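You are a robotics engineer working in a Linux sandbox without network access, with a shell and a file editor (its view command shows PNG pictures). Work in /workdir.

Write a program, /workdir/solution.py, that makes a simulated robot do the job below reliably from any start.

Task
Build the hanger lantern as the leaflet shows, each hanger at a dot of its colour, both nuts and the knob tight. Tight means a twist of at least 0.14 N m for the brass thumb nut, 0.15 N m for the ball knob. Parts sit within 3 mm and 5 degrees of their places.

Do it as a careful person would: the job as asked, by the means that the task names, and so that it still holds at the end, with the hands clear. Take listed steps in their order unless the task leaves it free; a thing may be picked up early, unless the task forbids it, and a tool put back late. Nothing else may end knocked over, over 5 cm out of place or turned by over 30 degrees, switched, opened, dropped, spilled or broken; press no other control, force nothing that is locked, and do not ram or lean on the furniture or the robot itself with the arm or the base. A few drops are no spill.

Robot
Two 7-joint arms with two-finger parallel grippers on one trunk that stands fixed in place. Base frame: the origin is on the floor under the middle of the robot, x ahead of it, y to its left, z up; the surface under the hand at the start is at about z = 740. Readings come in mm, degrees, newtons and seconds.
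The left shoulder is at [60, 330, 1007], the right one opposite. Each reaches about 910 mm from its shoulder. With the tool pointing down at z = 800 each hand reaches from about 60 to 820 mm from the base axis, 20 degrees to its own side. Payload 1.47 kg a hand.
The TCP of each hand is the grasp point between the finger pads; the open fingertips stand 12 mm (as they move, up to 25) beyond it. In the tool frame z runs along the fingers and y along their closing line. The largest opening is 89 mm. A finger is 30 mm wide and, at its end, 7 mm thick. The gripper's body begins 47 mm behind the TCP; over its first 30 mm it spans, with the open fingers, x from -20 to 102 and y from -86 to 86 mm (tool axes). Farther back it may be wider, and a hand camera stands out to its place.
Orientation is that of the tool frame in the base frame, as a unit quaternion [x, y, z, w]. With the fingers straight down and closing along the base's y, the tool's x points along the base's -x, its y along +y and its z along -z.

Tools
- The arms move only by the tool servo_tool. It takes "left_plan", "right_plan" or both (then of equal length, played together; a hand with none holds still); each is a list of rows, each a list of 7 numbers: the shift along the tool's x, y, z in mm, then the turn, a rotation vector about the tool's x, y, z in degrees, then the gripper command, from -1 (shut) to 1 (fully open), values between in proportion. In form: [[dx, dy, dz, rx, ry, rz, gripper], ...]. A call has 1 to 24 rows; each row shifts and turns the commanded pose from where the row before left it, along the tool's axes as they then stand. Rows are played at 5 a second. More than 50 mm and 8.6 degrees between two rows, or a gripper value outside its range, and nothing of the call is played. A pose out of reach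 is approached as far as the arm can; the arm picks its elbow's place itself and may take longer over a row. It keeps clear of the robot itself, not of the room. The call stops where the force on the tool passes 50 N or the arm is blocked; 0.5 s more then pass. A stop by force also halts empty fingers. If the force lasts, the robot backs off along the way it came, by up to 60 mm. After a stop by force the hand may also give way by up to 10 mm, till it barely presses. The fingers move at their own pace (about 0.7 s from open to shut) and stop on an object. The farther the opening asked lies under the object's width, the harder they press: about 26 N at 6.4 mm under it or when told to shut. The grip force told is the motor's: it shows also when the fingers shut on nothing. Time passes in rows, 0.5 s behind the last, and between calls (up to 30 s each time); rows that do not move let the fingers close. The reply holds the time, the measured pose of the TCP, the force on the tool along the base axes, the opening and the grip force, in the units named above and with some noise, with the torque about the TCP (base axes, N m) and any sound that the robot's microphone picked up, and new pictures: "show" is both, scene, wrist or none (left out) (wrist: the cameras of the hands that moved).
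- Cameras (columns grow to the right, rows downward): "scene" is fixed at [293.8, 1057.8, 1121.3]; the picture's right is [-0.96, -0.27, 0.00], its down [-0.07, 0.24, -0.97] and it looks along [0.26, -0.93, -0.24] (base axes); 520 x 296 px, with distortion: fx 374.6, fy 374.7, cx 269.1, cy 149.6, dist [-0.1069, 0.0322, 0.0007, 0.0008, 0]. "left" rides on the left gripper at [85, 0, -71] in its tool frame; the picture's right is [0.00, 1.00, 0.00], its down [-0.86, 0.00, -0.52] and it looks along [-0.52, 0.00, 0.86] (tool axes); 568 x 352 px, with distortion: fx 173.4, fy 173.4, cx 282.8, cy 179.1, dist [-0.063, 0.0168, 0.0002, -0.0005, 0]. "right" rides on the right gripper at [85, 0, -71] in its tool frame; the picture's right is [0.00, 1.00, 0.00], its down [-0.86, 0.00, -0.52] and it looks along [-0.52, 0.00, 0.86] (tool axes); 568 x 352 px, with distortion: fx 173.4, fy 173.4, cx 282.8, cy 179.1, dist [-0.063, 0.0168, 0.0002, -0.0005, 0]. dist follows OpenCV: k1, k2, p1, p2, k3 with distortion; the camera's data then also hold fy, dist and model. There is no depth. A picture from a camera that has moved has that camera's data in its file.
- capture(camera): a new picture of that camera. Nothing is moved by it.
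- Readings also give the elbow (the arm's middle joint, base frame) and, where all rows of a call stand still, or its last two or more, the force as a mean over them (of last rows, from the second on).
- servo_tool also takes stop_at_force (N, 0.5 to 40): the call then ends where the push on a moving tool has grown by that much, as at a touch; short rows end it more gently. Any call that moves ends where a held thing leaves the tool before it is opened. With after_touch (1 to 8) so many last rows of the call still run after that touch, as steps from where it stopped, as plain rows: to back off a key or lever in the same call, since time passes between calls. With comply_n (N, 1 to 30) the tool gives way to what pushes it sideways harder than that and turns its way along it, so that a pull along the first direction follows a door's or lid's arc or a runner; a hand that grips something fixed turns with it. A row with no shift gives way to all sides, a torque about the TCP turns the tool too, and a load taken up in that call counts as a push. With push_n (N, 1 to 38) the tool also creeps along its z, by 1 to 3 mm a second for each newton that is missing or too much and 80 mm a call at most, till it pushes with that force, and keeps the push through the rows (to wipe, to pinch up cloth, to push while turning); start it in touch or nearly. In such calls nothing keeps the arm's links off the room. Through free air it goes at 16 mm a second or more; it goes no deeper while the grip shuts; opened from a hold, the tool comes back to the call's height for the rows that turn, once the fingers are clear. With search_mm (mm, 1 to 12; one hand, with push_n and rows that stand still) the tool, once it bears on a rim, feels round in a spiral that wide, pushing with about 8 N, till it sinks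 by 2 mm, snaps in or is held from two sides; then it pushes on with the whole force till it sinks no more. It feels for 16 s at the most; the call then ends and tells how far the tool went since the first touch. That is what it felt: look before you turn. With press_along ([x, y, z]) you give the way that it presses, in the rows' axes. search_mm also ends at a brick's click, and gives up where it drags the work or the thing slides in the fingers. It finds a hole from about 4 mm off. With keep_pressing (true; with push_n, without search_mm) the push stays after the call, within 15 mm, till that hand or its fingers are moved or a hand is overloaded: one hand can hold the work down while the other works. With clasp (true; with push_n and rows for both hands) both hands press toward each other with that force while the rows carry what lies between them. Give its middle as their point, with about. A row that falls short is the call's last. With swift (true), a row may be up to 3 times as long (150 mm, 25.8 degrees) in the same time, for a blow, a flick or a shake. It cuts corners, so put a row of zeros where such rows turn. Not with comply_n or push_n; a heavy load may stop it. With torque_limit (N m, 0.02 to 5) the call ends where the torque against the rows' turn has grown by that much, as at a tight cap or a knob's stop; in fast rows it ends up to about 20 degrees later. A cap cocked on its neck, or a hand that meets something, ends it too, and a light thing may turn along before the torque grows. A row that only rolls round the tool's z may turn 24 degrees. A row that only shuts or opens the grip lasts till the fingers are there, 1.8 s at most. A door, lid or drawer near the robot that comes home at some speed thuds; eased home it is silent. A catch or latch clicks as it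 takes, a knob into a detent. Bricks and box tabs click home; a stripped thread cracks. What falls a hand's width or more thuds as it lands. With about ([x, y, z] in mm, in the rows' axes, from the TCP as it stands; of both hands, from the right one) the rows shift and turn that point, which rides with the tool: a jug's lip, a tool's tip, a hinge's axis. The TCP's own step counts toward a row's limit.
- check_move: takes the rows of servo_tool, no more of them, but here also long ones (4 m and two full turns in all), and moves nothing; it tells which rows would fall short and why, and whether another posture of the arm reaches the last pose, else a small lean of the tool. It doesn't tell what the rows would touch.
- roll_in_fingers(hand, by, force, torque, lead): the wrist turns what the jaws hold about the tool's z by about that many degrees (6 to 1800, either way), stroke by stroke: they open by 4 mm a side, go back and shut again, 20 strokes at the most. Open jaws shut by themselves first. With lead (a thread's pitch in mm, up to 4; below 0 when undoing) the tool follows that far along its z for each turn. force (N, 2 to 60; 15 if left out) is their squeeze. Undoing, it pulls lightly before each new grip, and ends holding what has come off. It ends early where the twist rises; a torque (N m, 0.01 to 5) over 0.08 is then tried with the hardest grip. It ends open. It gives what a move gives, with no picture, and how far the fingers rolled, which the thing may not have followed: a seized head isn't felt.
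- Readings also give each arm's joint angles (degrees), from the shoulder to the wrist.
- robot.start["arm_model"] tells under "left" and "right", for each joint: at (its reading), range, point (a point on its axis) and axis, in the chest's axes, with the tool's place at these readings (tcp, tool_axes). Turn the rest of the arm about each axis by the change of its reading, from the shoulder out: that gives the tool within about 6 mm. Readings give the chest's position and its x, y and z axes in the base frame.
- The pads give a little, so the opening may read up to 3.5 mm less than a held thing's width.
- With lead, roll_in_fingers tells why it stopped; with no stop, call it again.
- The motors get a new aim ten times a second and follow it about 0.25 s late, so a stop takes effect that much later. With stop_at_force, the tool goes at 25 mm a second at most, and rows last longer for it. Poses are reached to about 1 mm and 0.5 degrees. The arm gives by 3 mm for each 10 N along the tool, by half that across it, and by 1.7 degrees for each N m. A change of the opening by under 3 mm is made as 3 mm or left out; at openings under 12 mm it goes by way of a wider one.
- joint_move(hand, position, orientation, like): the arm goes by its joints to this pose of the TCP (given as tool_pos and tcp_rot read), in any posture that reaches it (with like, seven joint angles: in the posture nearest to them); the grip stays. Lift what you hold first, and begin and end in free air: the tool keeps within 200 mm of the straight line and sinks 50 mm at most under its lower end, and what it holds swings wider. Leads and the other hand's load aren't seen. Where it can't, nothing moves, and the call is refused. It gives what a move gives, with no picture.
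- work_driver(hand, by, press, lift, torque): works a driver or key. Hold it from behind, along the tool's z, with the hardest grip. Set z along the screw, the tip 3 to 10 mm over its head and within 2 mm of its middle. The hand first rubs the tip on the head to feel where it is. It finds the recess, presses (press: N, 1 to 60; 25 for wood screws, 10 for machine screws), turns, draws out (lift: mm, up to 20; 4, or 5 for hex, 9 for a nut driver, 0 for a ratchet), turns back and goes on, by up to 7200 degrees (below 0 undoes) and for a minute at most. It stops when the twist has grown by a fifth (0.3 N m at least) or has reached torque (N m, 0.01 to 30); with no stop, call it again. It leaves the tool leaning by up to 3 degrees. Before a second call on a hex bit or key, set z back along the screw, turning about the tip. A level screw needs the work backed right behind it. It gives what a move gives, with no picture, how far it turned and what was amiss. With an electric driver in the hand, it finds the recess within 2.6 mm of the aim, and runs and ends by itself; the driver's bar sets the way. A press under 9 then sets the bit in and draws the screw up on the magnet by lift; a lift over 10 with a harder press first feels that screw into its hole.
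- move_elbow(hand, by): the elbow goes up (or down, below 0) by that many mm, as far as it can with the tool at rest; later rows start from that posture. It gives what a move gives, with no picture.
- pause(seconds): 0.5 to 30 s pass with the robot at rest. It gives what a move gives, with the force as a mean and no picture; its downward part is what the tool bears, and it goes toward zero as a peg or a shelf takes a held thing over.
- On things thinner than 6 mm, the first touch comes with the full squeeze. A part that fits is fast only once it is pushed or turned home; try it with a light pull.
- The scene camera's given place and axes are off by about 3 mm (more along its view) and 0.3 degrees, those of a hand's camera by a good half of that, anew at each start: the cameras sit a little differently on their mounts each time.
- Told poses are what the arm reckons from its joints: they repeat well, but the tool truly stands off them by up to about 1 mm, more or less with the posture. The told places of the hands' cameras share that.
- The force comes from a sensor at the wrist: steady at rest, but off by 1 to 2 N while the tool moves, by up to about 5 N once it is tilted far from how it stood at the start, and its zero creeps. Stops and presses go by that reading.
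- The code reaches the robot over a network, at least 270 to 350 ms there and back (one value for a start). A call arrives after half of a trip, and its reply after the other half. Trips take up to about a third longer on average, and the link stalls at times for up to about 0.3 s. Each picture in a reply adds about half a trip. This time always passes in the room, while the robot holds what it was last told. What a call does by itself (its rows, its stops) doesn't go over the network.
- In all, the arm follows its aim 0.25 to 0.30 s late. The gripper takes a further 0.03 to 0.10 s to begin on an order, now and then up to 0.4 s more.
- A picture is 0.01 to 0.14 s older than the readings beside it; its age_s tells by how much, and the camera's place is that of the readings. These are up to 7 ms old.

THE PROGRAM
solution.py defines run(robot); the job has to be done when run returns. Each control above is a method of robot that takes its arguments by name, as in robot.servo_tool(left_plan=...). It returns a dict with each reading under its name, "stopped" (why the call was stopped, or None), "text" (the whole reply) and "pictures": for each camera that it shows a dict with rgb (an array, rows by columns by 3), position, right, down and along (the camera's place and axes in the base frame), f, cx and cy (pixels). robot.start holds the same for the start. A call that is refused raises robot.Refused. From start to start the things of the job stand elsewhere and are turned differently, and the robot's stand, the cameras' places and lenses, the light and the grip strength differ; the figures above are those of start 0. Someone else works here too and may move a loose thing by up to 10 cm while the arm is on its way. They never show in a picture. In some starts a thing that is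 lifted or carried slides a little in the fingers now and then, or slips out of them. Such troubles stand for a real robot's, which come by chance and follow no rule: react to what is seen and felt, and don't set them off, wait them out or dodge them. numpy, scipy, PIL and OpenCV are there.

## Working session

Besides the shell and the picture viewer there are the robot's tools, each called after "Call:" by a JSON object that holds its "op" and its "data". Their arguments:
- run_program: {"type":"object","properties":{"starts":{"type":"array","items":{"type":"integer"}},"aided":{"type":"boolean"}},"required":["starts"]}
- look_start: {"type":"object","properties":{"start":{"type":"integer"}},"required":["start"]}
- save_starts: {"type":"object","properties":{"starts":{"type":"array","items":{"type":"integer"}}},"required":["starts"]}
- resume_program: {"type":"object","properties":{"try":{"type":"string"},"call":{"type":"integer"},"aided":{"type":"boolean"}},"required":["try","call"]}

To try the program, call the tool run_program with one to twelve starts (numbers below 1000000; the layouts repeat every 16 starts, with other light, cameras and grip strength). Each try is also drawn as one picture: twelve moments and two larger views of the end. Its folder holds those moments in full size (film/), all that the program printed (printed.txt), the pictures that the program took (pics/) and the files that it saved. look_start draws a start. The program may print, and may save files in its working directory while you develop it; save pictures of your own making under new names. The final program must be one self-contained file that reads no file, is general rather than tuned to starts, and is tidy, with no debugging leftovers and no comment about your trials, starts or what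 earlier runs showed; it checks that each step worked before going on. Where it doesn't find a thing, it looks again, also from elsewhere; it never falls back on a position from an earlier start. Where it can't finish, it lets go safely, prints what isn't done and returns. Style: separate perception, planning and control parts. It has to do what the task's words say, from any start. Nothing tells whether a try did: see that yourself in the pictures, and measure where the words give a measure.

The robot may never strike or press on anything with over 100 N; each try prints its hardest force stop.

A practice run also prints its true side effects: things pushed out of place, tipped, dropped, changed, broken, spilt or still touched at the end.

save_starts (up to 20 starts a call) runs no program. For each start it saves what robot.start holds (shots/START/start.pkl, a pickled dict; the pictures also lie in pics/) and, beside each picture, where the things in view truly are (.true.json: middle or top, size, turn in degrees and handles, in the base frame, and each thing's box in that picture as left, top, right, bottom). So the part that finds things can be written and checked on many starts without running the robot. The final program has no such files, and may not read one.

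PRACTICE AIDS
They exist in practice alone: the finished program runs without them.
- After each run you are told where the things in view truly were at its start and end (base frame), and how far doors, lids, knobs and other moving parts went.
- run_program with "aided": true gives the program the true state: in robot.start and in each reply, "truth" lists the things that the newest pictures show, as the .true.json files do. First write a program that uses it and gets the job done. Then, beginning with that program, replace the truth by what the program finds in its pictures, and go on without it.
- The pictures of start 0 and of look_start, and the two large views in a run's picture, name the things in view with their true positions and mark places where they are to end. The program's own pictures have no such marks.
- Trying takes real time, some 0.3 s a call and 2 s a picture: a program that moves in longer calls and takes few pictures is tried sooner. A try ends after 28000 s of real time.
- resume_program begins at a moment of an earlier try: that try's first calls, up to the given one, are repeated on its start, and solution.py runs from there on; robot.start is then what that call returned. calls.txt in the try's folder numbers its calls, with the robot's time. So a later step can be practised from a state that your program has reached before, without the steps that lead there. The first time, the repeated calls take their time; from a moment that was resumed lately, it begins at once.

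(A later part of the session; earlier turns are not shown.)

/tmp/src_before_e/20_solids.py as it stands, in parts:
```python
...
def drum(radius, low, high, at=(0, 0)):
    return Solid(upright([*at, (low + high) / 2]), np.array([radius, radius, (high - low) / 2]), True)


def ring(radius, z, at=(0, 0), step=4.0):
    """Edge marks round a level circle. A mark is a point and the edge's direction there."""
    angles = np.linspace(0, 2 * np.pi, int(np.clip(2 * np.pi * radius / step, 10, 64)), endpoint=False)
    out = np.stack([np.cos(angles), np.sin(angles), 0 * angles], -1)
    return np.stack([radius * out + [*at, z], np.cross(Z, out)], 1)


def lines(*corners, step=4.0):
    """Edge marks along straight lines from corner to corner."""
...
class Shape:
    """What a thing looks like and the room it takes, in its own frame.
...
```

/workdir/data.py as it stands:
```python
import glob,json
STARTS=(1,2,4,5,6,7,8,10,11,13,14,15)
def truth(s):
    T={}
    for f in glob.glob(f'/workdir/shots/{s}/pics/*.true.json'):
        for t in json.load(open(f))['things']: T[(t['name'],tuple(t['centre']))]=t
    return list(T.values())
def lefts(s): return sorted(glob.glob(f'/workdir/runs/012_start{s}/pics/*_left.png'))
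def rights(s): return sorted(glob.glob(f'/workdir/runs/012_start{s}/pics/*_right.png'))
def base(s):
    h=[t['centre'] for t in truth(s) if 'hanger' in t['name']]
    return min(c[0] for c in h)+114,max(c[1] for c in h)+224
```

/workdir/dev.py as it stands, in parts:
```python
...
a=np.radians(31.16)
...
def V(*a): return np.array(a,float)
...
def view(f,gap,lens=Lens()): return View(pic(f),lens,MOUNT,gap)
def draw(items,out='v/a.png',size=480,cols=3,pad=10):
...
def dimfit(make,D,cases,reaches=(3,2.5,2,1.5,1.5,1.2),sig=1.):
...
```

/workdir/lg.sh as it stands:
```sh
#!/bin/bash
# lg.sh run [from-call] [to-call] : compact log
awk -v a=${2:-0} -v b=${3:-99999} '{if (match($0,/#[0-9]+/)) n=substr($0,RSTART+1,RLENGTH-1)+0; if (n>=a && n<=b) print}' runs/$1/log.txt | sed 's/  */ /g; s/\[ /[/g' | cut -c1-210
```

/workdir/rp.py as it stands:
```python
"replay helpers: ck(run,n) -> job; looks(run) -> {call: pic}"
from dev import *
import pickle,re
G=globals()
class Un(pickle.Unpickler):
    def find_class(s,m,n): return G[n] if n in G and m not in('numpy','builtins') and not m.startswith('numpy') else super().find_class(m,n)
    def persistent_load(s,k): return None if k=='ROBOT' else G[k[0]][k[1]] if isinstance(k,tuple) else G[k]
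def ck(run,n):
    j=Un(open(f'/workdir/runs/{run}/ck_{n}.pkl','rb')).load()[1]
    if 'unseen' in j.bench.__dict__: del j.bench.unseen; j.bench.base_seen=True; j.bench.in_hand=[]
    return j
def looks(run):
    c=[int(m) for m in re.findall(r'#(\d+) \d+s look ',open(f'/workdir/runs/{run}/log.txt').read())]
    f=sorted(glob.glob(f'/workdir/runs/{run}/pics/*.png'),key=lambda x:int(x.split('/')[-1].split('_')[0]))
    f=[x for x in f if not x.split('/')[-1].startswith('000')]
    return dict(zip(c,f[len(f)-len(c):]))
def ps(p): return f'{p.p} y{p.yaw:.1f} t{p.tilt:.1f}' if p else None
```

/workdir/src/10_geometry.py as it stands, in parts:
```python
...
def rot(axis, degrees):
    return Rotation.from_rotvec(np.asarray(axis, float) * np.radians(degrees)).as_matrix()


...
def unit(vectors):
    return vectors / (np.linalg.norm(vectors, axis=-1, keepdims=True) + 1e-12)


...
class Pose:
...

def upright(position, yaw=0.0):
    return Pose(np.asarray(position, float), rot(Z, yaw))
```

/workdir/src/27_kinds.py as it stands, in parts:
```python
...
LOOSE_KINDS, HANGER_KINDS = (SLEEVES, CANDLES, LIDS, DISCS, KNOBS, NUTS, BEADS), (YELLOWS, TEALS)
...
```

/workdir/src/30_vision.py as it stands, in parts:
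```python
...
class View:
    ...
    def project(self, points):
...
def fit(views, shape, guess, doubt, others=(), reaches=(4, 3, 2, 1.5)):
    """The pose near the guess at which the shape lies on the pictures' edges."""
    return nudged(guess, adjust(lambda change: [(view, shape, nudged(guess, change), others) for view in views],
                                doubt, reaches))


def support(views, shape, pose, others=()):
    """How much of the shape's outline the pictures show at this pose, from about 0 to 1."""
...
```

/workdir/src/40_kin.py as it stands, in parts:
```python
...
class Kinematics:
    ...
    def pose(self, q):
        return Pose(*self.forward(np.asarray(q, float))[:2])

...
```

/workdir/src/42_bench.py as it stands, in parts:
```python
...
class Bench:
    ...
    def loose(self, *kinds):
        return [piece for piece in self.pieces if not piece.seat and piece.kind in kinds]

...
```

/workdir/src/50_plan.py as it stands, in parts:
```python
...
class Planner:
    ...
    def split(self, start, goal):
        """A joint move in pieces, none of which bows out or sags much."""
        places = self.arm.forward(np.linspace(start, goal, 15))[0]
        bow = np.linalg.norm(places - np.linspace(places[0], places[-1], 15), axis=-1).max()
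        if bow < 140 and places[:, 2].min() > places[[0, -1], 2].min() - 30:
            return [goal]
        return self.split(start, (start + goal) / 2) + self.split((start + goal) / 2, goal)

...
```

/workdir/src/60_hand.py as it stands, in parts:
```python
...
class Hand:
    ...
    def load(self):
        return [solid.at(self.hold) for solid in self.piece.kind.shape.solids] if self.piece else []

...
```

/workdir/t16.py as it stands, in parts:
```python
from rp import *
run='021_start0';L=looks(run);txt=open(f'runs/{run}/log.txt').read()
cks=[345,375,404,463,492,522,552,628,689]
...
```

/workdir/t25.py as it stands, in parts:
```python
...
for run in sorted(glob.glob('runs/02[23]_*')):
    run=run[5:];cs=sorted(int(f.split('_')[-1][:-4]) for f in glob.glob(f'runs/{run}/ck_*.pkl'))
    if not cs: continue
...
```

View /workdir/v/a.png

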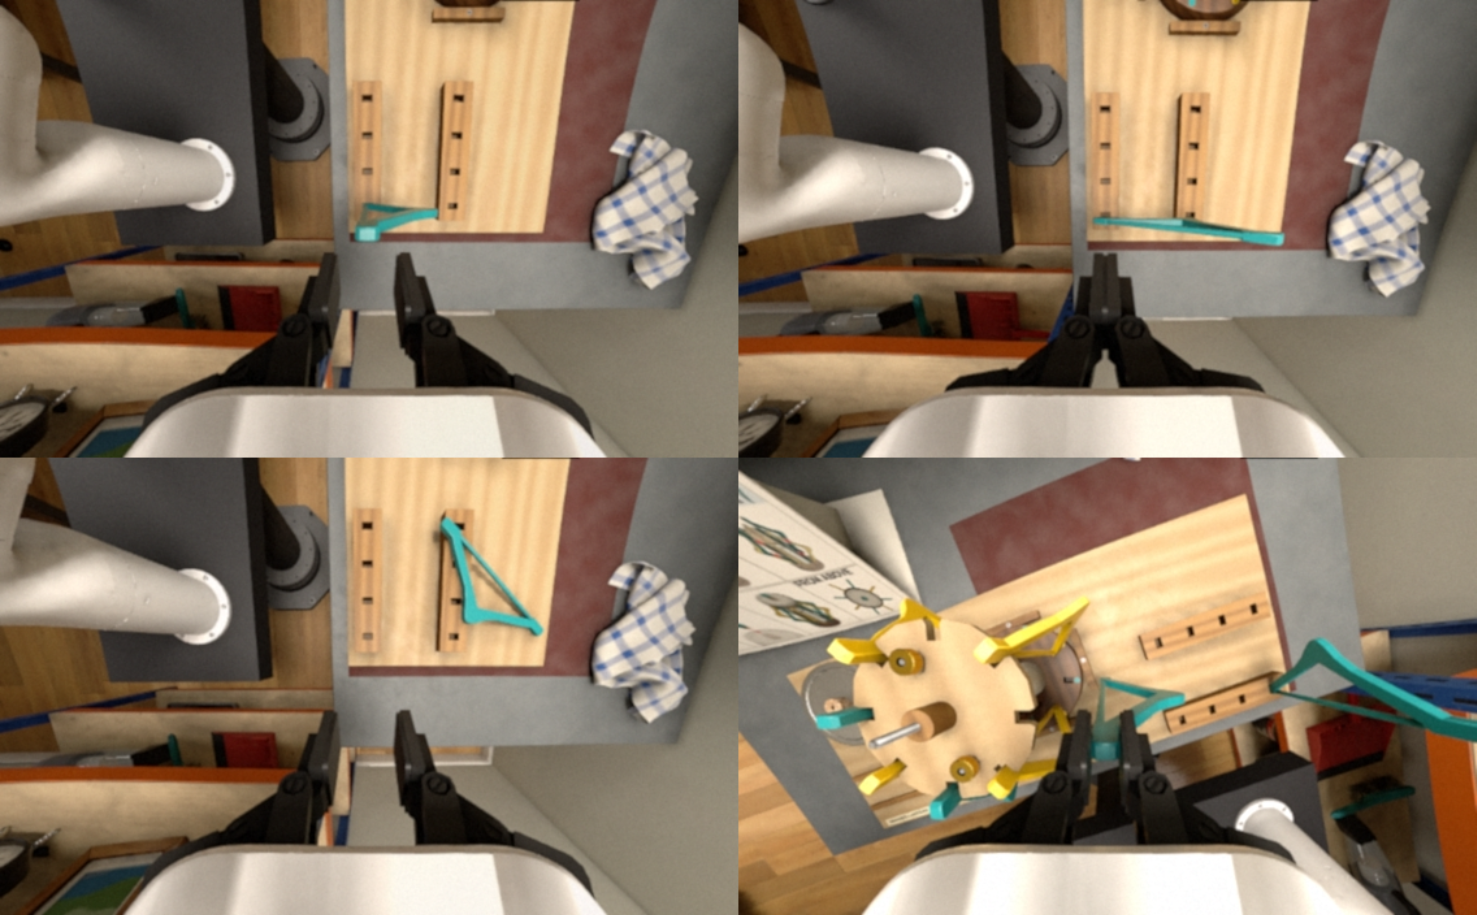

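```bash
cd /workdir; ./lg.sh 027_start22 108 142 | grep -v "look\|play[0-9]\|jm\|lantern" | cut -c1-140 | head -50;  ./lg.sh 027_start25 118 140 | grep -v "look\|play\|jm\|lantern" | cut -c1-140| head -24
```

```text
 SEARCH wood 1 [498. 405.4 749.4] 130 2.4s
 SEARCH wood 1 [648. 405.3 749.4] 130 2.7s
 SEARCH wood 1 [647.9 255.3 749.4] 130 2.8s
 SEARCH wood 1 [647.8 125.3 749.4] 130 3.2s
 SEARCH wood 1 [797.8 125.1 749.4] 130 3.2s 
 0.45 [845.4 126.9 757.7] y120.5 t90.0
 SEARCH wood 2 [845.4 126.9 749.4] 30 1.7s 
 0.46 [844. 119.7 751.7] y-179.5 t90.0
 PLAN left az-0 l35 c22 [16, 56, 0, 71, -26, 21, 38] 0.9s
 - #124 279s take bead
 measure bead [844. 119.8 751.8] y-179.5 t90.0 d [0. 0.1 0.1] like 0.38
 truth wooden bead [852.0, 119.0, 750.0] -94.0 90 [738.0, 763.0]
 hold [-0.7 0. 28. ] d [0.5 0. 0.3] rot [-0. 0.1 -0. ] sup 0.10 world [861. 119.8 790.2] y48.7 t90.1
 truth wooden bead [853.0, 119.0, 788.0] -90.0 90 [776.0, 801.0]
 - #131 293s bring
 PLAN left az75 l-55 c6 [10, 47, 0, 54, 55, 88, 78] 0.3s
 REFUSED joint_move it found no way there; nothing moved
 hold [-1. -0. 28.2] d [0.2 -0. 0.5] rot [0. 0.5 0. ] sup 0.16 world [668.2 2.4 1010.1] y-105.2 t0.4
 truth wooden bead [668.0, 1.0, 1017.0] -4.0 180 [1009.0, 1025.0]
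 hold [-1. -0. 28.1] d [0.2 -0. 0.4] rot [0. 0.4 0. ] sup 0.16 world [666.7 -1.3 996.5] y-104.7 t0.3
 truth wooden bead [666.0, -2.0, 1003.0] -4.0 179 [995.0, 1011.0]
 - #137 304s lower
 #139 312s TOUCH24 l p[673.8 23.8 971.2] e[0.2 0.2 -0. ] F[-0.3 -0.8 1.1] Tz0.02 gap20.4
 HEIGHT 0.6
 - #141 315s confirm bead 0
 measure bead [667.6 1.4 955.8] y-104.8 t0.2 d [0.1 0.4 -0.3] like 0.19
 truth wooden bead [667.0, 0.0, 963.0] -3.0 180 [955.0, 971.0]
== #142 315s add disc
 measure bead [566.6 10.1 954.9] y-30.4 t0.2 d [-0.6 0.5 0.3] like 0.27
 truth wooden bead [567.0, 9.0, 963.0] 69.0 0 [955.0, 971.0]
== #118 239s add bead
 SEARCH wood 1 [397.7 205.6 748.6] 130 2.3s 
 0.44 [427.1 114.7 764.7] y-144.3 t90.0
 SEARCH wood 2 [427.1 114.7 748.6] 30 5.5s 
 0.40 [422.3 106.2 749.4] y0.0 t0.0
 PLAN left az-30 l-0 c8 [32, 5, 0, 137, 0, 37, 2] 1.2s
 - #127 259s take bead
 measure bead [422.7 106.1 749.8] y0.0 t0.0 d [0.4 -0.1 0.3] like 0.53
 truth wooden bead [422.0, 106.0, 757.0] -147.0 180 [749.0, 765.0]
 hold [0.5 -0. 27.3] d [0.4 -0. -0.1] rot [0. -0.4 0. ] sup 0.41 world [423.1 105.8 787.8] y-0.1 t0.4
 truth wooden bead [422.0, 106.0, 795.0] -147.0 180 [787.0, 803.0]
 - #134 276s bring
 PLAN left az-30 l0 c3 [24, 15, 0, 87, 0, 78, -6] 0.5s
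 hold [0.4 -0. 27.3] d [0.2 -0. -0. ] rot [0. -0.4 0. ] sup 0.50 world [567.9 101.7 1009. ] y-0.6 t0.3
 truth wooden bead [567.0, 102.0, 1016.0] -148.0 180 [1008.0, 1024.0]
 hold [0.4 -0. 27.3] d [0.2 -0. -0. ] rot [-0. -0.4 0. ] sup 0.44 world [567.4 102.3 996.9] y-0.1 t0.3
 truth wooden bead [567.0, 102.0, 1004.0] -147.0 180 [996.0, 1012.0]
 - #139 284s lower
```

```bash
cd /workdir && ./lg.sh 027_start22 86 102 | grep -v "look\|play[0-9]\|lantern" | cut -c1-140 | head -30; ./lg.sh 027_start22 164 211 | grep "HEIGHT\|SLID\|hold\|truth\|PLAN\|Trying" | cut -c1-140 | head -40
```

```text
 #86 194s jm l p[492.7 58.6 823.3] e[0.3 0.4 -0.1] F[-0.3 -0.5 0. ] Tz0.01 gap35.7 q [34, 14, 0, 130, -22, 24, 53]
 measure bead [505.5 58.2 750.3] y0.0 t0.0 d [0.2 0. 0.5] like 0.51
 truth wooden bead [505.0, 58.0, 757.0] 160.0 0 [749.0, 765.0]
 hold [-7.3 -0.1 29.5] d [0.6 -0.1 0.1] rot [-0. -0.2 0. ] sup 0.48 world [506.1 58.2 788.2] y0.1 t0.1
 truth wooden bead [505.0, 58.0, 795.0] 160.0 0 [787.0, 803.0]
 - #92 202s bring
 PLAN left az-30 l16 c9 [35, 51, 0, 34, -1, 79, 5] 0.3s
 #93 205s jm l p[526.4 7.1 1099. ] e[-0.2 0. -0.3] F[-0.2 -0.9 0.1] Tz0.03 gap20.7 q [33, 5, 2, 95, -2, 65, 6]
 #94 207s jm l p[666.6 -89.9 1040.1] e[0.2 -0.2 0.8] F[0.1 -0.9 0.2] Tz0.03 gap20.7 q [34, 52, 2, 33, -3, 79, 6]
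 hold [-7.5 -0. 29.5] d [0.4 -0. 0. ] rot [-0. -0.4 0. ] sup 0.52 world [667. -90.2 1009.4] y-29.9 t0.4
 truth wooden bead [667.0, -90.0, 1015.0] 130.0 0 [1007.0, 1023.0]
 hold [-7.4 -0.1 29.5] d [0.5 -0.1 0. ] rot [-0. -0.3 0. ] sup 0.52 world [667.1 -90.4 996.7] y-29.9 t0.5
 truth wooden bead [666.0, -90.0, 1003.0] 130.0 0 [995.0, 1011.0]
 - #97 210s lower
 #99 218s TOUCH24 l p[666.5 -89.9 987.2] e[-0.1 0.3 -0. ] F[-0.2 -0.4 0.6] Tz0.02 gap20.7
 HEIGHT 1.0
 - #101 222s confirm bead 0
 measure bead [667.1 -90.7 956. ] y-30.1 t0.1 d [-0.4 0.3 0.2] like 0.26
 truth wooden bead [667.0, -91.0, 963.0] 130.0 0 [955.0, 971.0]
== #102 222s add bead
 truth slotted disc [667.0, -44.0, 1004.0] 90.0 0 [971.0, 1037.0]
 PLAN left az-60 l35 c37 [21, 23, 0, 120, 69, 23, -101] 3.1s
 truth brass thumb nut [609.0, 75.0, 755.0] 176.0 0 [749.0, 761.0]
 SLID
 hold [-19.9 0. 35.5] d [-6.8 0. 6.1] rot [-0. -3.7 -0. ] sup 0.68 world [607.6 77.6 779.1] y0.2 t3.6
 truth brass thumb nut [609.0, 75.0, 793.0] 176.0 0 [787.0, 799.0]
 PLAN left az15 l39 c16 [44, 39, 0, 60, -36, 64, 70] 1.3s
 hold [-19.9 0. 35.4] d [-0.1 -0. -0.1] rot [0. -0.5 0. ] sup 0.67 world [667. -90. 1013.] y75.1 t0.5
 truth brass thumb nut [668.0, -90.0, 1027.0] -108.0 4 [1020.0, 1034.0]
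 hold [-19.9 0. 35.4] d [-0. 0. -0.1] rot [-0. -0.5 -0. ] sup 0.66 world [667.5 -91. 995.3] y75.1 t0.5
 truth brass thumb nut [669.0, -91.0, 1009.0] -108.0 4 [1002.0, 1016.0]
 HEIGHT 2.3
 hold [-19.9 0. 35.4] d [-0. 0. -0.1] rot [-0. -0.5 -0. ] sup 0.69 world [668.7 -96.1 996.1] y74.7 t0.3
 truth brass thumb nut [670.0, -96.0, 1010.0] -109.0 4 [1003.0, 1017.0]
 HEIGHT nan
 hold [-19.9 0. 35.4] d [-0. -0. -0.1] rot [0. -0.4 0. ] sup 0.64 world [667.3 -90.8 995.6] y74.7 t0.3
 truth brass thumb nut [668.0, -91.0, 1010.0] -109.0 3 [1003.0, 1017.0]
 HEIGHT nan
 hold [-19.9 0. 35.4] d [-0. -0. -0.1] rot [0. -0.4 0. ] sup 0.67 world [666.7 -91.9 995.9] y74.7 t0.3
 truth brass thumb nut [668.0, -92.0, 1010.0] -109.0 3 [1003.0, 1017.0]
 HEIGHT nan
 hold [-19.9 0. 35.4] d [-0. 0. -0.1] rot [-0. -0.4 -0. ] sup 0.64 world [669. -91.2 996.2] y74.7 t0.3
 truth brass thumb nut [670.0, -91.0, 1010.0] -109.0 3 [1004.0, 1017.0]
 HEIGHT nan
 hold [-19.9 0.1 35.4] d [0. 0. -0.1] rot [-0. -0.4 -0. ] sup 0.61 world [668.2 -92.8 995.7] y74.7 t0.2
 truth brass thumb nut [669.0, -93.0, 1010.0] -109.0 3 [1003.0, 1016.0]
 HEIGHT 2.6
 truth brass thumb nut [668.0, -91.0, 992.0] -146.0 0 [986.0, 998.0]
```

```bash
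cd /workdir
cat > t27.py <<'EOF'
from rp import *
it=[]
def crop(run,n,p,r=22,side='left'):
    L=looks(run);n=min(L,key=lambda k:abs(k-n));job=ck(run,max(int(f.split('_')[-1][:-4]) for f in glob.glob(f'runs/{run}/ck_*.pkl')))
    v=view(L[n],30,(job.left if 'left' in L[n] else job.right).lens);c=v.project(V(*p)).round().astype(int)
    im=cv2.getRectSubPix(v.rgb[:,:,::-1].copy(),(2*r,2*r),tuple(map(float,c)))
    print(run,n,c,round(np.linalg.norm(v.pose.p-p)),round(np.degrees(np.arcsin(unit(v.pose.p-p)[2]))))
    it.append(cv2.resize(np.clip(im*1.3,0,255).astype(np.uint8),(352,352),interpolation=cv2.INTER_CUBIC))
print([k for k in looks('027_start22') if 164<k<190],[k for k in looks('021_start0') if k>724])
crop('027_start22',178,(609,75,793),28);crop('027_start22',173,(609,75,755))
L=looks('021_start0')
for n in [k for k in L if 724<k<745][:3]: crop('021_start0',n,(583,175,764),28)
crop('021_start0',741,(583,175,802),34)
# lowest views of the knob
best=[]
for run,p in (('027_start17',(550,205,764)),('027_start25',(557,287,764)),('027_start22',(700,155,764)),('027_start29',(700,306,764))):
    for n,f in looks(run).items():
        d=json.load(open(f.replace('.png','.json')));e=V(*d['position'])-p
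        if unit(-e)@d['along']>0.7 and np.linalg.norm(e)<260: best.append((unit(e)[2],run,n,p))
for _,run,n,p in sorted(best)[:2]: crop(run,n,p,20)
cv2.imwrite('v/a.png',np.vstack([np.hstack(it[:4]),np.hstack(it[4:8])]))
EOF
python t27.py
```

```text
[168, 170, 173, 178, 182, 184, 188] [728, 730, 733, 738, 742, 744, 748, 755, 765, 813]
027_start22 178 [283 217] 136 81
027_start22 173 [283 185] 172 88
021_start0 728 [282 136] 180 57
021_start0 730 [281 143] 182 56
021_start0 733 [285 185] 168 67
021_start0 742 [209 159] 425 63
027_start17 156 [172 178] 235 35
027_start29 172 [419 125] 230 37
```

View /workdir/v/a.png

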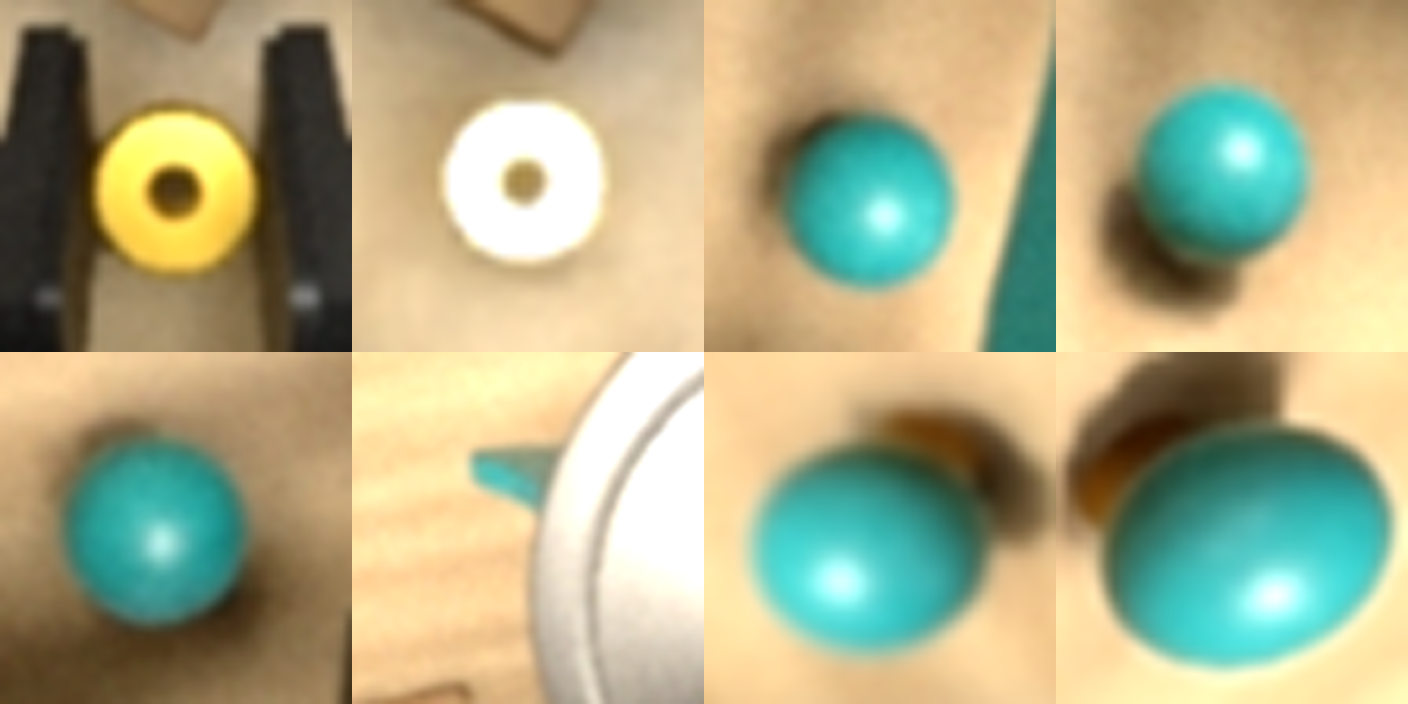

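```bash
cd /workdir && sed -n 40,60p dev.py; cat > t29.py <<'EOF'
from rp import *
def make(D):
    return Shape((ring(D['rt'],12,step=2.5),ring(D['rk'],D['zk'],step=2.5),ring(D['rc'],0,step=2.5)),(drum(D['rk'],D['zk'],11.2),),mouths=((D['b'],12,1),(D['b2'],0,-1)),bulk=(drum(D['rc'],0,D['zk']),))
cases=[]
def case(run,ns,p,flip=False,gap=34.7,dz=.3):
    L=looks(run);job=ck(run,max(int(f.split('_')[-1][:-4]) for f in glob.glob(f'runs/{run}/ck_*.pkl')))
    pose=Pose(V(*p)+12*Z,rot(X,180)) if flip else upright(V(*p))
    vs=[view(L[n],gap,job.left.lens) for n in ns]
    pose=fit(vs,make(D0),pose,(2,2,dz,.01,.01,.01))
    cases.append([vs,pose,(1,1,dz,.01,.01,.01),()])
D0=dict(rt=9.1,rk=9.8,zk=4.5,rc=7,b=3.0,b2=3.1)
case('027_start25',(273,275,277),(476.3,230.7,749.3));case('027_start25',(288,290,292,294,296),(472.3,269.5,749),True);case('027_start25',(364,366,368),(471.4,270.1,749),True)
case('027_start25',(282,),(476.3,230.4,787.5),gap=19.5);case('027_start25',(301,),(472.9,269.9,787.5),True,gap=19.5)
case('027_start22',(168,170,173),(609,75,749.5));case('027_start22',(178,),(609,75,787.5),gap=19.5)
case('021_start0',(161,163,166),(464.4,143.1,750));case('021_start0',(171,),(464.9,143.3,788.4),gap=19.5)
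for run in ('027_start17','027_start29'):
    t=open(f'runs/{run}/log.txt').read()
    for m in re.finditer(r'#(\d+) \d+s look left[^\n]*\n[^\n]*jm[^\n]*\n\s+#(\d+) \d+s look left[^\n]*\n\s+SEARCH brass 2[^\n]*\n\s+\S+ \[(.*?)\]',t):
        case(run,(int(m[1]),int(m[2])),[float(x) for x in m[3].split()])
print(len(cases))
r=dimfit(make,D0,cases,sig=2.);print(r if not isinstance(r,tuple) else r[0])
EOF
python t29.py
```

```text
                r=res(p,m[k,0]);R.append(r);W.append(w/(1+(r/(.2*reach))**2)/.4**2)
                A.append(np.array([(res(nudged(p0,(x+1e-4*e)*doubt),m[k,0])-r)/1e-4 for e in np.eye(6)]).T)
                g=[]
                for s in shapes[1:]:
                    mm=s.outline(eye);g.append((res(p,mm[k,0])-r)/1e-4 if len(mm)==len(m) else 0*r)
                G.append(np.array(g).T)
            r,w,A,G=map(np.concatenate,(R,W,A,G));G[np.abs(G)>50]=0
            N=np.linalg.inv(A.T@(A*w[:,None])+np.eye(6));AG=A.T@(G*w[:,None]);ar=A.T@(w*r)+x
            H+=G.T@(G*w[:,None])-AG.T@N@AG;b+=G.T@(w*r)-AG.T@N@ar;back.append((N,AG,ar));rs.append(np.median(np.abs(r[w>1])))
        dd=-np.linalg.solve(H,b)*(it>0)
        xs=[x-N@(ar+AG@dd) for x,(N,AG,ar) in zip(xs,back)];D={k:D[k]+e for k,e in zip(K,dd)}
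    print({k:(round(float(v),2),round(float(s),2)) for (k,v),s in zip(D.items(),np.sqrt(np.diag(np.linalg.inv(H))))},'res',np.round(np.median(rs),2))
    return make(D),[nudged(c[1],x*np.array(c[2])) for c,x in zip(cases,xs)]
def true_poses(s,name):
    return [upright(V(*t['centre'][:2],t['foot_top_z'][0]),t['yaw']) for t in truth(s) if name in t['name'] and t['tilt']<3]
11
{'rt': (9.16, 0.03), 'rk': (9.94, 0.03), 'zk': (3.41, 0.08), 'rc': (6.99, 0.06), 'b': (3.23, 0.03), 'b2': (3.22, 0.04)} res 0.17
Shape(edges=(array([[[ 9.16,  0.  , 12.  ],
        [ 0.  ,  1.  ,  0.  ]],

       [[ 8.82,  2.47, 12.  ],
        [-0.27,  0.96,  0.  ]],

       [[ 7.83,  4.76, 12.  ],
        [-0.52,  0.85,  0.  ]],

       [[ 6.25,  6.7 , 12.  ],
        [-0.73,  0.68,  0.  ]],

       [[ 4.22,  8.14, 12.  ],
        [-0.89,  0.46,  0.  ]],

       [[ 1.86,  8.97, 12.  ],
        [-0.98,  0.2 ,  0.  ]],

       [[-0.63,  9.14, 12.  ],
        [-1.  , -0.07,  0.  ]],

       [[-3.07,  8.63, 12.  ],
        [-0.94, -0.33,  0.  ]],

       [[-5.28,  7.49, 12.  ],
        [-0.82, -0.58,  0.  ]],

       [[-7.11,  5.78, 12.  ],
        [-0.63, -0.78,  0.  ]],

       [[-8.4 ,  3.65, 12.  ],
        [-0.4 , -0.92,  0.  ]],

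       [[-9.08,  1.25, 12.  ],
        [-0.14, -0.99,  0.  ]],

       [[-9.08, -1.25, 12.  ],
        [ 0.14, -0.99,  0.  ]],

       [[-8.4 , -3.65, 12.  ],
        [ 0.4 , -0.92,  0.  ]],

       [[-7.11, -5.78, 12.  ],
        [ 0.63, -0.78,  0.  ]],

       [[-5.28, -7.49, 12.  ],
        [ 0.82, -0.58,  0.  ]],

       [[-3.07, -8.63, 12.  ],
        [ 0.94, -0.33,  0.  ]],

       [[-0.63, -9.14, 12.  ],
        [ 1.  , -0.07,  0.  ]],

       [[ 1.86, -8.97, 12.  ],
        [ 0.98,  0.2 , -0.  ]],

       [[ 4.22, -8.14, 12.  ],
        [ 0.89,  0.46, -0.  ]],

       [[ 6.25, -6.7 , 12.  ],
        [ 0.73,  0.68, -0.  ]],

       [[ 7.83, -4.76, 12.  ],
        [ 0.52,  0.85, -0.  ]],

       [[ 8.82, -2.47, 12.  ],
        [ 0.27,  0.96, -0.  ]]]), array([[[ 9.94,  0.  ,  3.41],
        [ 0.  ,  1.  ,  0.  ]],

       [[ 9.6 ,  2.57,  3.41],
        [-0.26,  0.97,  0.  ]],

       [[ 8.61,  4.97,  3.41],
        [-0.5 ,  0.87,  0.  ]],

       [[ 7.03,  7.03,  3.41],
        [-0.71,  0.71,  0.  ]],

       [[ 4.97,  8.61,  3.41],
        [-0.87,  0.5 ,  0.  ]],

       [[ 2.57,  9.6 ,  3.41],
        [-0.97,  0.26,  0.  ]],

       [[ 0.  ,  9.94,  3.41],
        [-1.  ,  0.  ,  0.  ]],

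       [[-2.57,  9.6 ,  3.41],
        [-0.97, -0.26,  0.  ]],

       [[-4.97,  8.61,  3.41],
        [-0.87, -0.5 ,  0.  ]],

       [[-7.03,  7.03,  3.41],
        [-0.71, -0.71,  0.  ]],

       [[-8.61,  4.97,  3.41],
        [-0.5 , -0.87,  0.  ]],

       [[-9.6 ,  2.57,  3.41],
        [-0.26, -0.97,  0.  ]],

       [[-9.94,  0.  ,  3.41],
        [-0.  , -1.  ,  0.  ]],

       [[-9.6 , -2.57,  3.41],
        [ 0.26, -0.97,  0.  ]],

       [[-8.61, -4.97,  3.41],
        [ 0.5 , -0.87,  0.  ]],

       [[-7.03, -7.03,  3.41],
        [ 0.71, -0.71,  0.  ]],

       [[-4.97, -8.61,  3.41],
        [ 0.87, -0.5 ,  0.  ]],

       [[-2.57, -9.6 ,  3.41],
        [ 0.97, -0.26,  0.  ]],

       [[-0.  , -9.94,  3.41],
        [ 1.  , -0.  ,  0.  ]],

       [[ 2.57, -9.6 ,  3.41],
        [ 0.97,  0.26, -0.  ]],

       [[ 4.97, -8.61,  3.41],
        [ 0.87,  0.5 , -0.  ]],

       [[ 7.03, -7.03,  3.41],
        [ 0.71,  0.71, -0.  ]],

       [[ 8.61, -4.97,  3.41],
        [ 0.5 ,  0.87, -0.  ]],

       [[ 9.6 , -2.57,  3.41],
        [ 0.26,  0.97, -0.  ]]]), array([[[ 6.99,  0.  ,  0.  ],
        [ 0.  ,  1.  ,  0.  ]],

       [[ 6.52,  2.52,  0.  ],
        [-0.36,  0.93,  0.  ]],

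       [[ 5.16,  4.71,  0.  ],
        [-0.67,  0.74,  0.  ]],

       [[ 3.12,  6.26,  0.  ],
        [-0.9 ,  0.45,  0.  ]],

       [[ 0.64,  6.96,  0.  ],
        [-1.  ,  0.09,  0.  ]],

       [[-1.91,  6.72,  0.  ],
        [-0.96, -0.27,  0.  ]],

       [[-4.21,  5.58,  0.  ],
        [-0.8 , -0.6 ,  0.  ]],

       [[-5.94,  3.68,  0.  ],
        [-0.53, -0.85,  0.  ]],

       [[-6.87,  1.28,  0.  ],
        [-0.18, -0.98,  0.  ]],

       [[-6.87, -1.28,  0.  ],
        [ 0.18, -0.98,  0.  ]],

       [[-5.94, -3.68,  0.  ],
        [ 0.53, -0.85,  0.  ]],

       [[-4.21, -5.58,  0.  ],
        [ 0.8 , -0.6 ,  0.  ]],

       [[-1.91, -6.72,  0.  ],
        [ 0.96, -0.27,  0.  ]],

       [[ 0.64, -6.96,  0.  ],
        [ 1.  ,  0.09, -0.  ]],

       [[ 3.12, -6.26,  0.  ],
        [ 0.9 ,  0.45, -0.  ]],

       [[ 5.16, -4.71,  0.  ],
        [ 0.67,  0.74, -0.  ]],

       [[ 6.52, -2.52,  0.  ],
        [ 0.36,  0.93, -0.  ]]])), posts=(Solid(pose=Pose(p=array([0. , 0. , 7.3]), R=array([[1., 0., 0.],
       [0., 1., 0.],
       [0., 0., 1.]])), half=array([9.94, 9.94, 3.9 ]), round=True),), balls=(), mouths=((np.float64(3.2280847062914337), 12, 1), (np.float64(3.223284964864733), 0, -1)), bulk=(Solid(pose=Pose(p=array([0. , 0. , 1.7]), R=array([[1., 0., 0.],
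       [0., 1., 0.],
       [0., 0., 1.]])), half=array([6.99, 6.99, 1.7 ]), round=True),))
```

```bash
cd /workdir && cat > t29.py <<'EOF'
from rp import *
def make(D):
    a,b,z=D['a'],D['b'],D['z']
    return Shape((lines(*[(x,y,z) for x,y in ((-a,-b),(a,-b),(a,b),(-a,b),(-a,-b))],step=1.7),lines((-D['w'],-18,z),(-D['w'],18,z)),lines((D['w'],-18,z),(D['w'],18,z))))
run='027_start17';L=looks(run);job=ck(run,301);hs=job.bench.loose(*HANGER_KINDS)
D0=dict(a=8.2,b=5.5,z=24,w=20)
vs=[view(L[n],g,job.right.lens) for n,g in ((520,30.8),(531,30.8),(491,30.9))]
cases=[[vs[:2] if i else vs[:1],upright(h.pose.p),(1.5,1.5,.3,.01,.01,.3),()] for i,h in enumerate(hs) if h.pose.p[0]<450 and h.pose.p[1]>-360]
cases+=[[vs[::2],upright(h.pose.p),(1.5,1.5,.3,.01,.01,.3),()] for h in hs if h.pose.p[0]>450 and h.pose.p[1]>-360]
sh,ps_=dimfit(make,D0,cases,sig=2.)
for c,p in zip(cases,ps_): print(c[1].p,p.p-c[1].p,round(support(c[0],sh,p),2))
draw([(vs[0],[(sh,p,()) for p in ps_])],size=800,cols=1,pad=20)
EOF
python t29.py; ./lg.sh 021_start0 728 752 | grep -A1 "measure\|SEARCH\|hold" | cut -c1-120 | head -20;  ./lg.sh 021_start0 810 820 | grep -A1 "measure"
```

```text
{'a': (8.56, 0.09), 'b': (5.54, 0.06), 'z': (20.64, 0.44), 'w': (21.86, 0.1)} res 0.12
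[ 362.66 -220.31  753.73] [ 0.57  0.11 -0.01] 0.5
[ 363.28 -330.84  753.55] [0.25 0.83 0.01] 0.44
[ 362.7  -275.97  753.7 ] [ 0.44  0.7  -0.01] 0.5
[ 503.56 -219.92  752.8 ] [-0.47 -0.18 -0.04] 0.63
[ 503.44 -331.12  753.49] [-0.6   0.84  0.04] 0.55
[ 502.81 -275.43  753.45] [0.03 0.34 0.01] 0.59
 SEARCH teal 2 [585.6 177.4 749.8] 30 0.1s 
 0.52 [586.1 177.6 749.7] y0.0 t0.0
--
 measure knob [586.3 177.9 749.9] y0.0 t0.0 d [0.2 0.3 0.2] like 0.43
 truth ball knob [586.0, 179.0, 764.0] 95.0 0 [749.0, 780.0]
--
 hold [-5.9 -0. 37.5] d [0.1 -0. 0.1] rot [0. 0. 0.] sup 0.32 world [587.2 177.9 788. ] y-0.2 t0.1
 truth ball knob [586.0, 179.0, 802.0] 95.0 0 [787.0, 818.0]
--
 hold [-5.8 -0. 37.6] d [0.1 0. 0.1] rot [-0. 0. -0.] sup 0.27 world [568.1 6.7 1055.7] y0.3 t0.3
 truth ball knob [568.0, 7.0, 1070.0] 95.0 1 [1054.0, 1086.0]
--
 hold [-6. 0. 37.6] d [-0.3 0. -0. ] rot [-0. -0. -0.] sup 0.27 world [565.6 5.1 1042.1] y0.3 t0.3
 truth ball knob [566.0, 6.0, 1057.0] 95.0 1 [1041.0, 1072.0]
--
 hold [-6. 0.1 37.7] d [0.1 0.1 0. ] rot [-0. 0. -0.] sup 0.28 world [565.7 0.6 1041.7] y0.3 t0.3
 truth ball knob [566.0, 1.0, 1056.0] 95.0 1 [1041.0, 1072.0]
 measure knob [566.8 4.6 1027.9] y-0.5 t0.3 d [-1.7 -0.1 0.2] like 0.52
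 truth ball knob [568.0, 5.0, 1042.0] 75.0 0 [1027.0, 1058.0]
```

View /workdir/v/a.png

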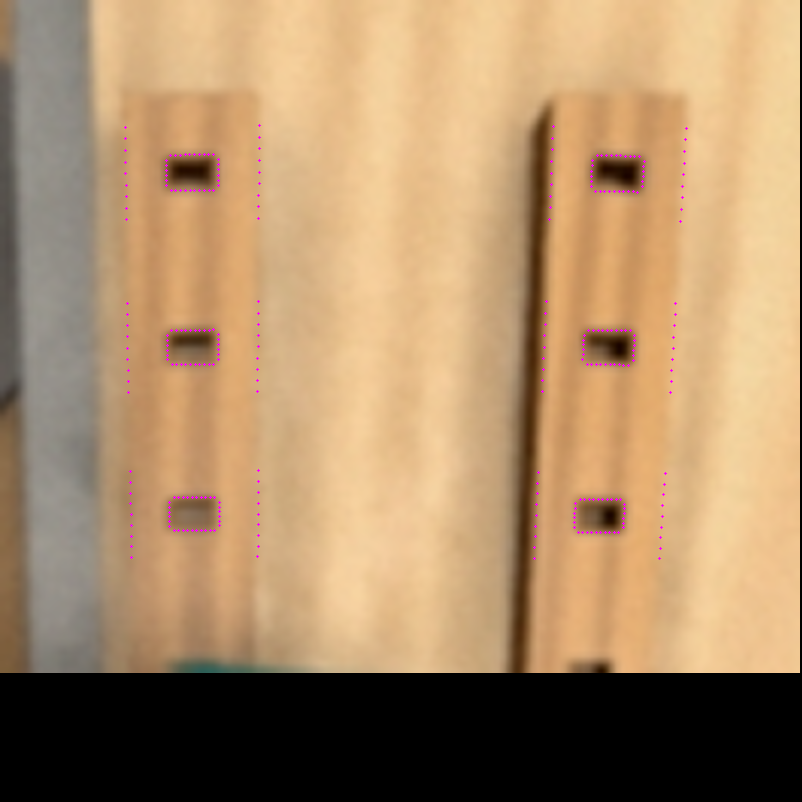

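```bash
cd /workdir; cp -r src /tmp/src_027
```

```text
(no output)
```

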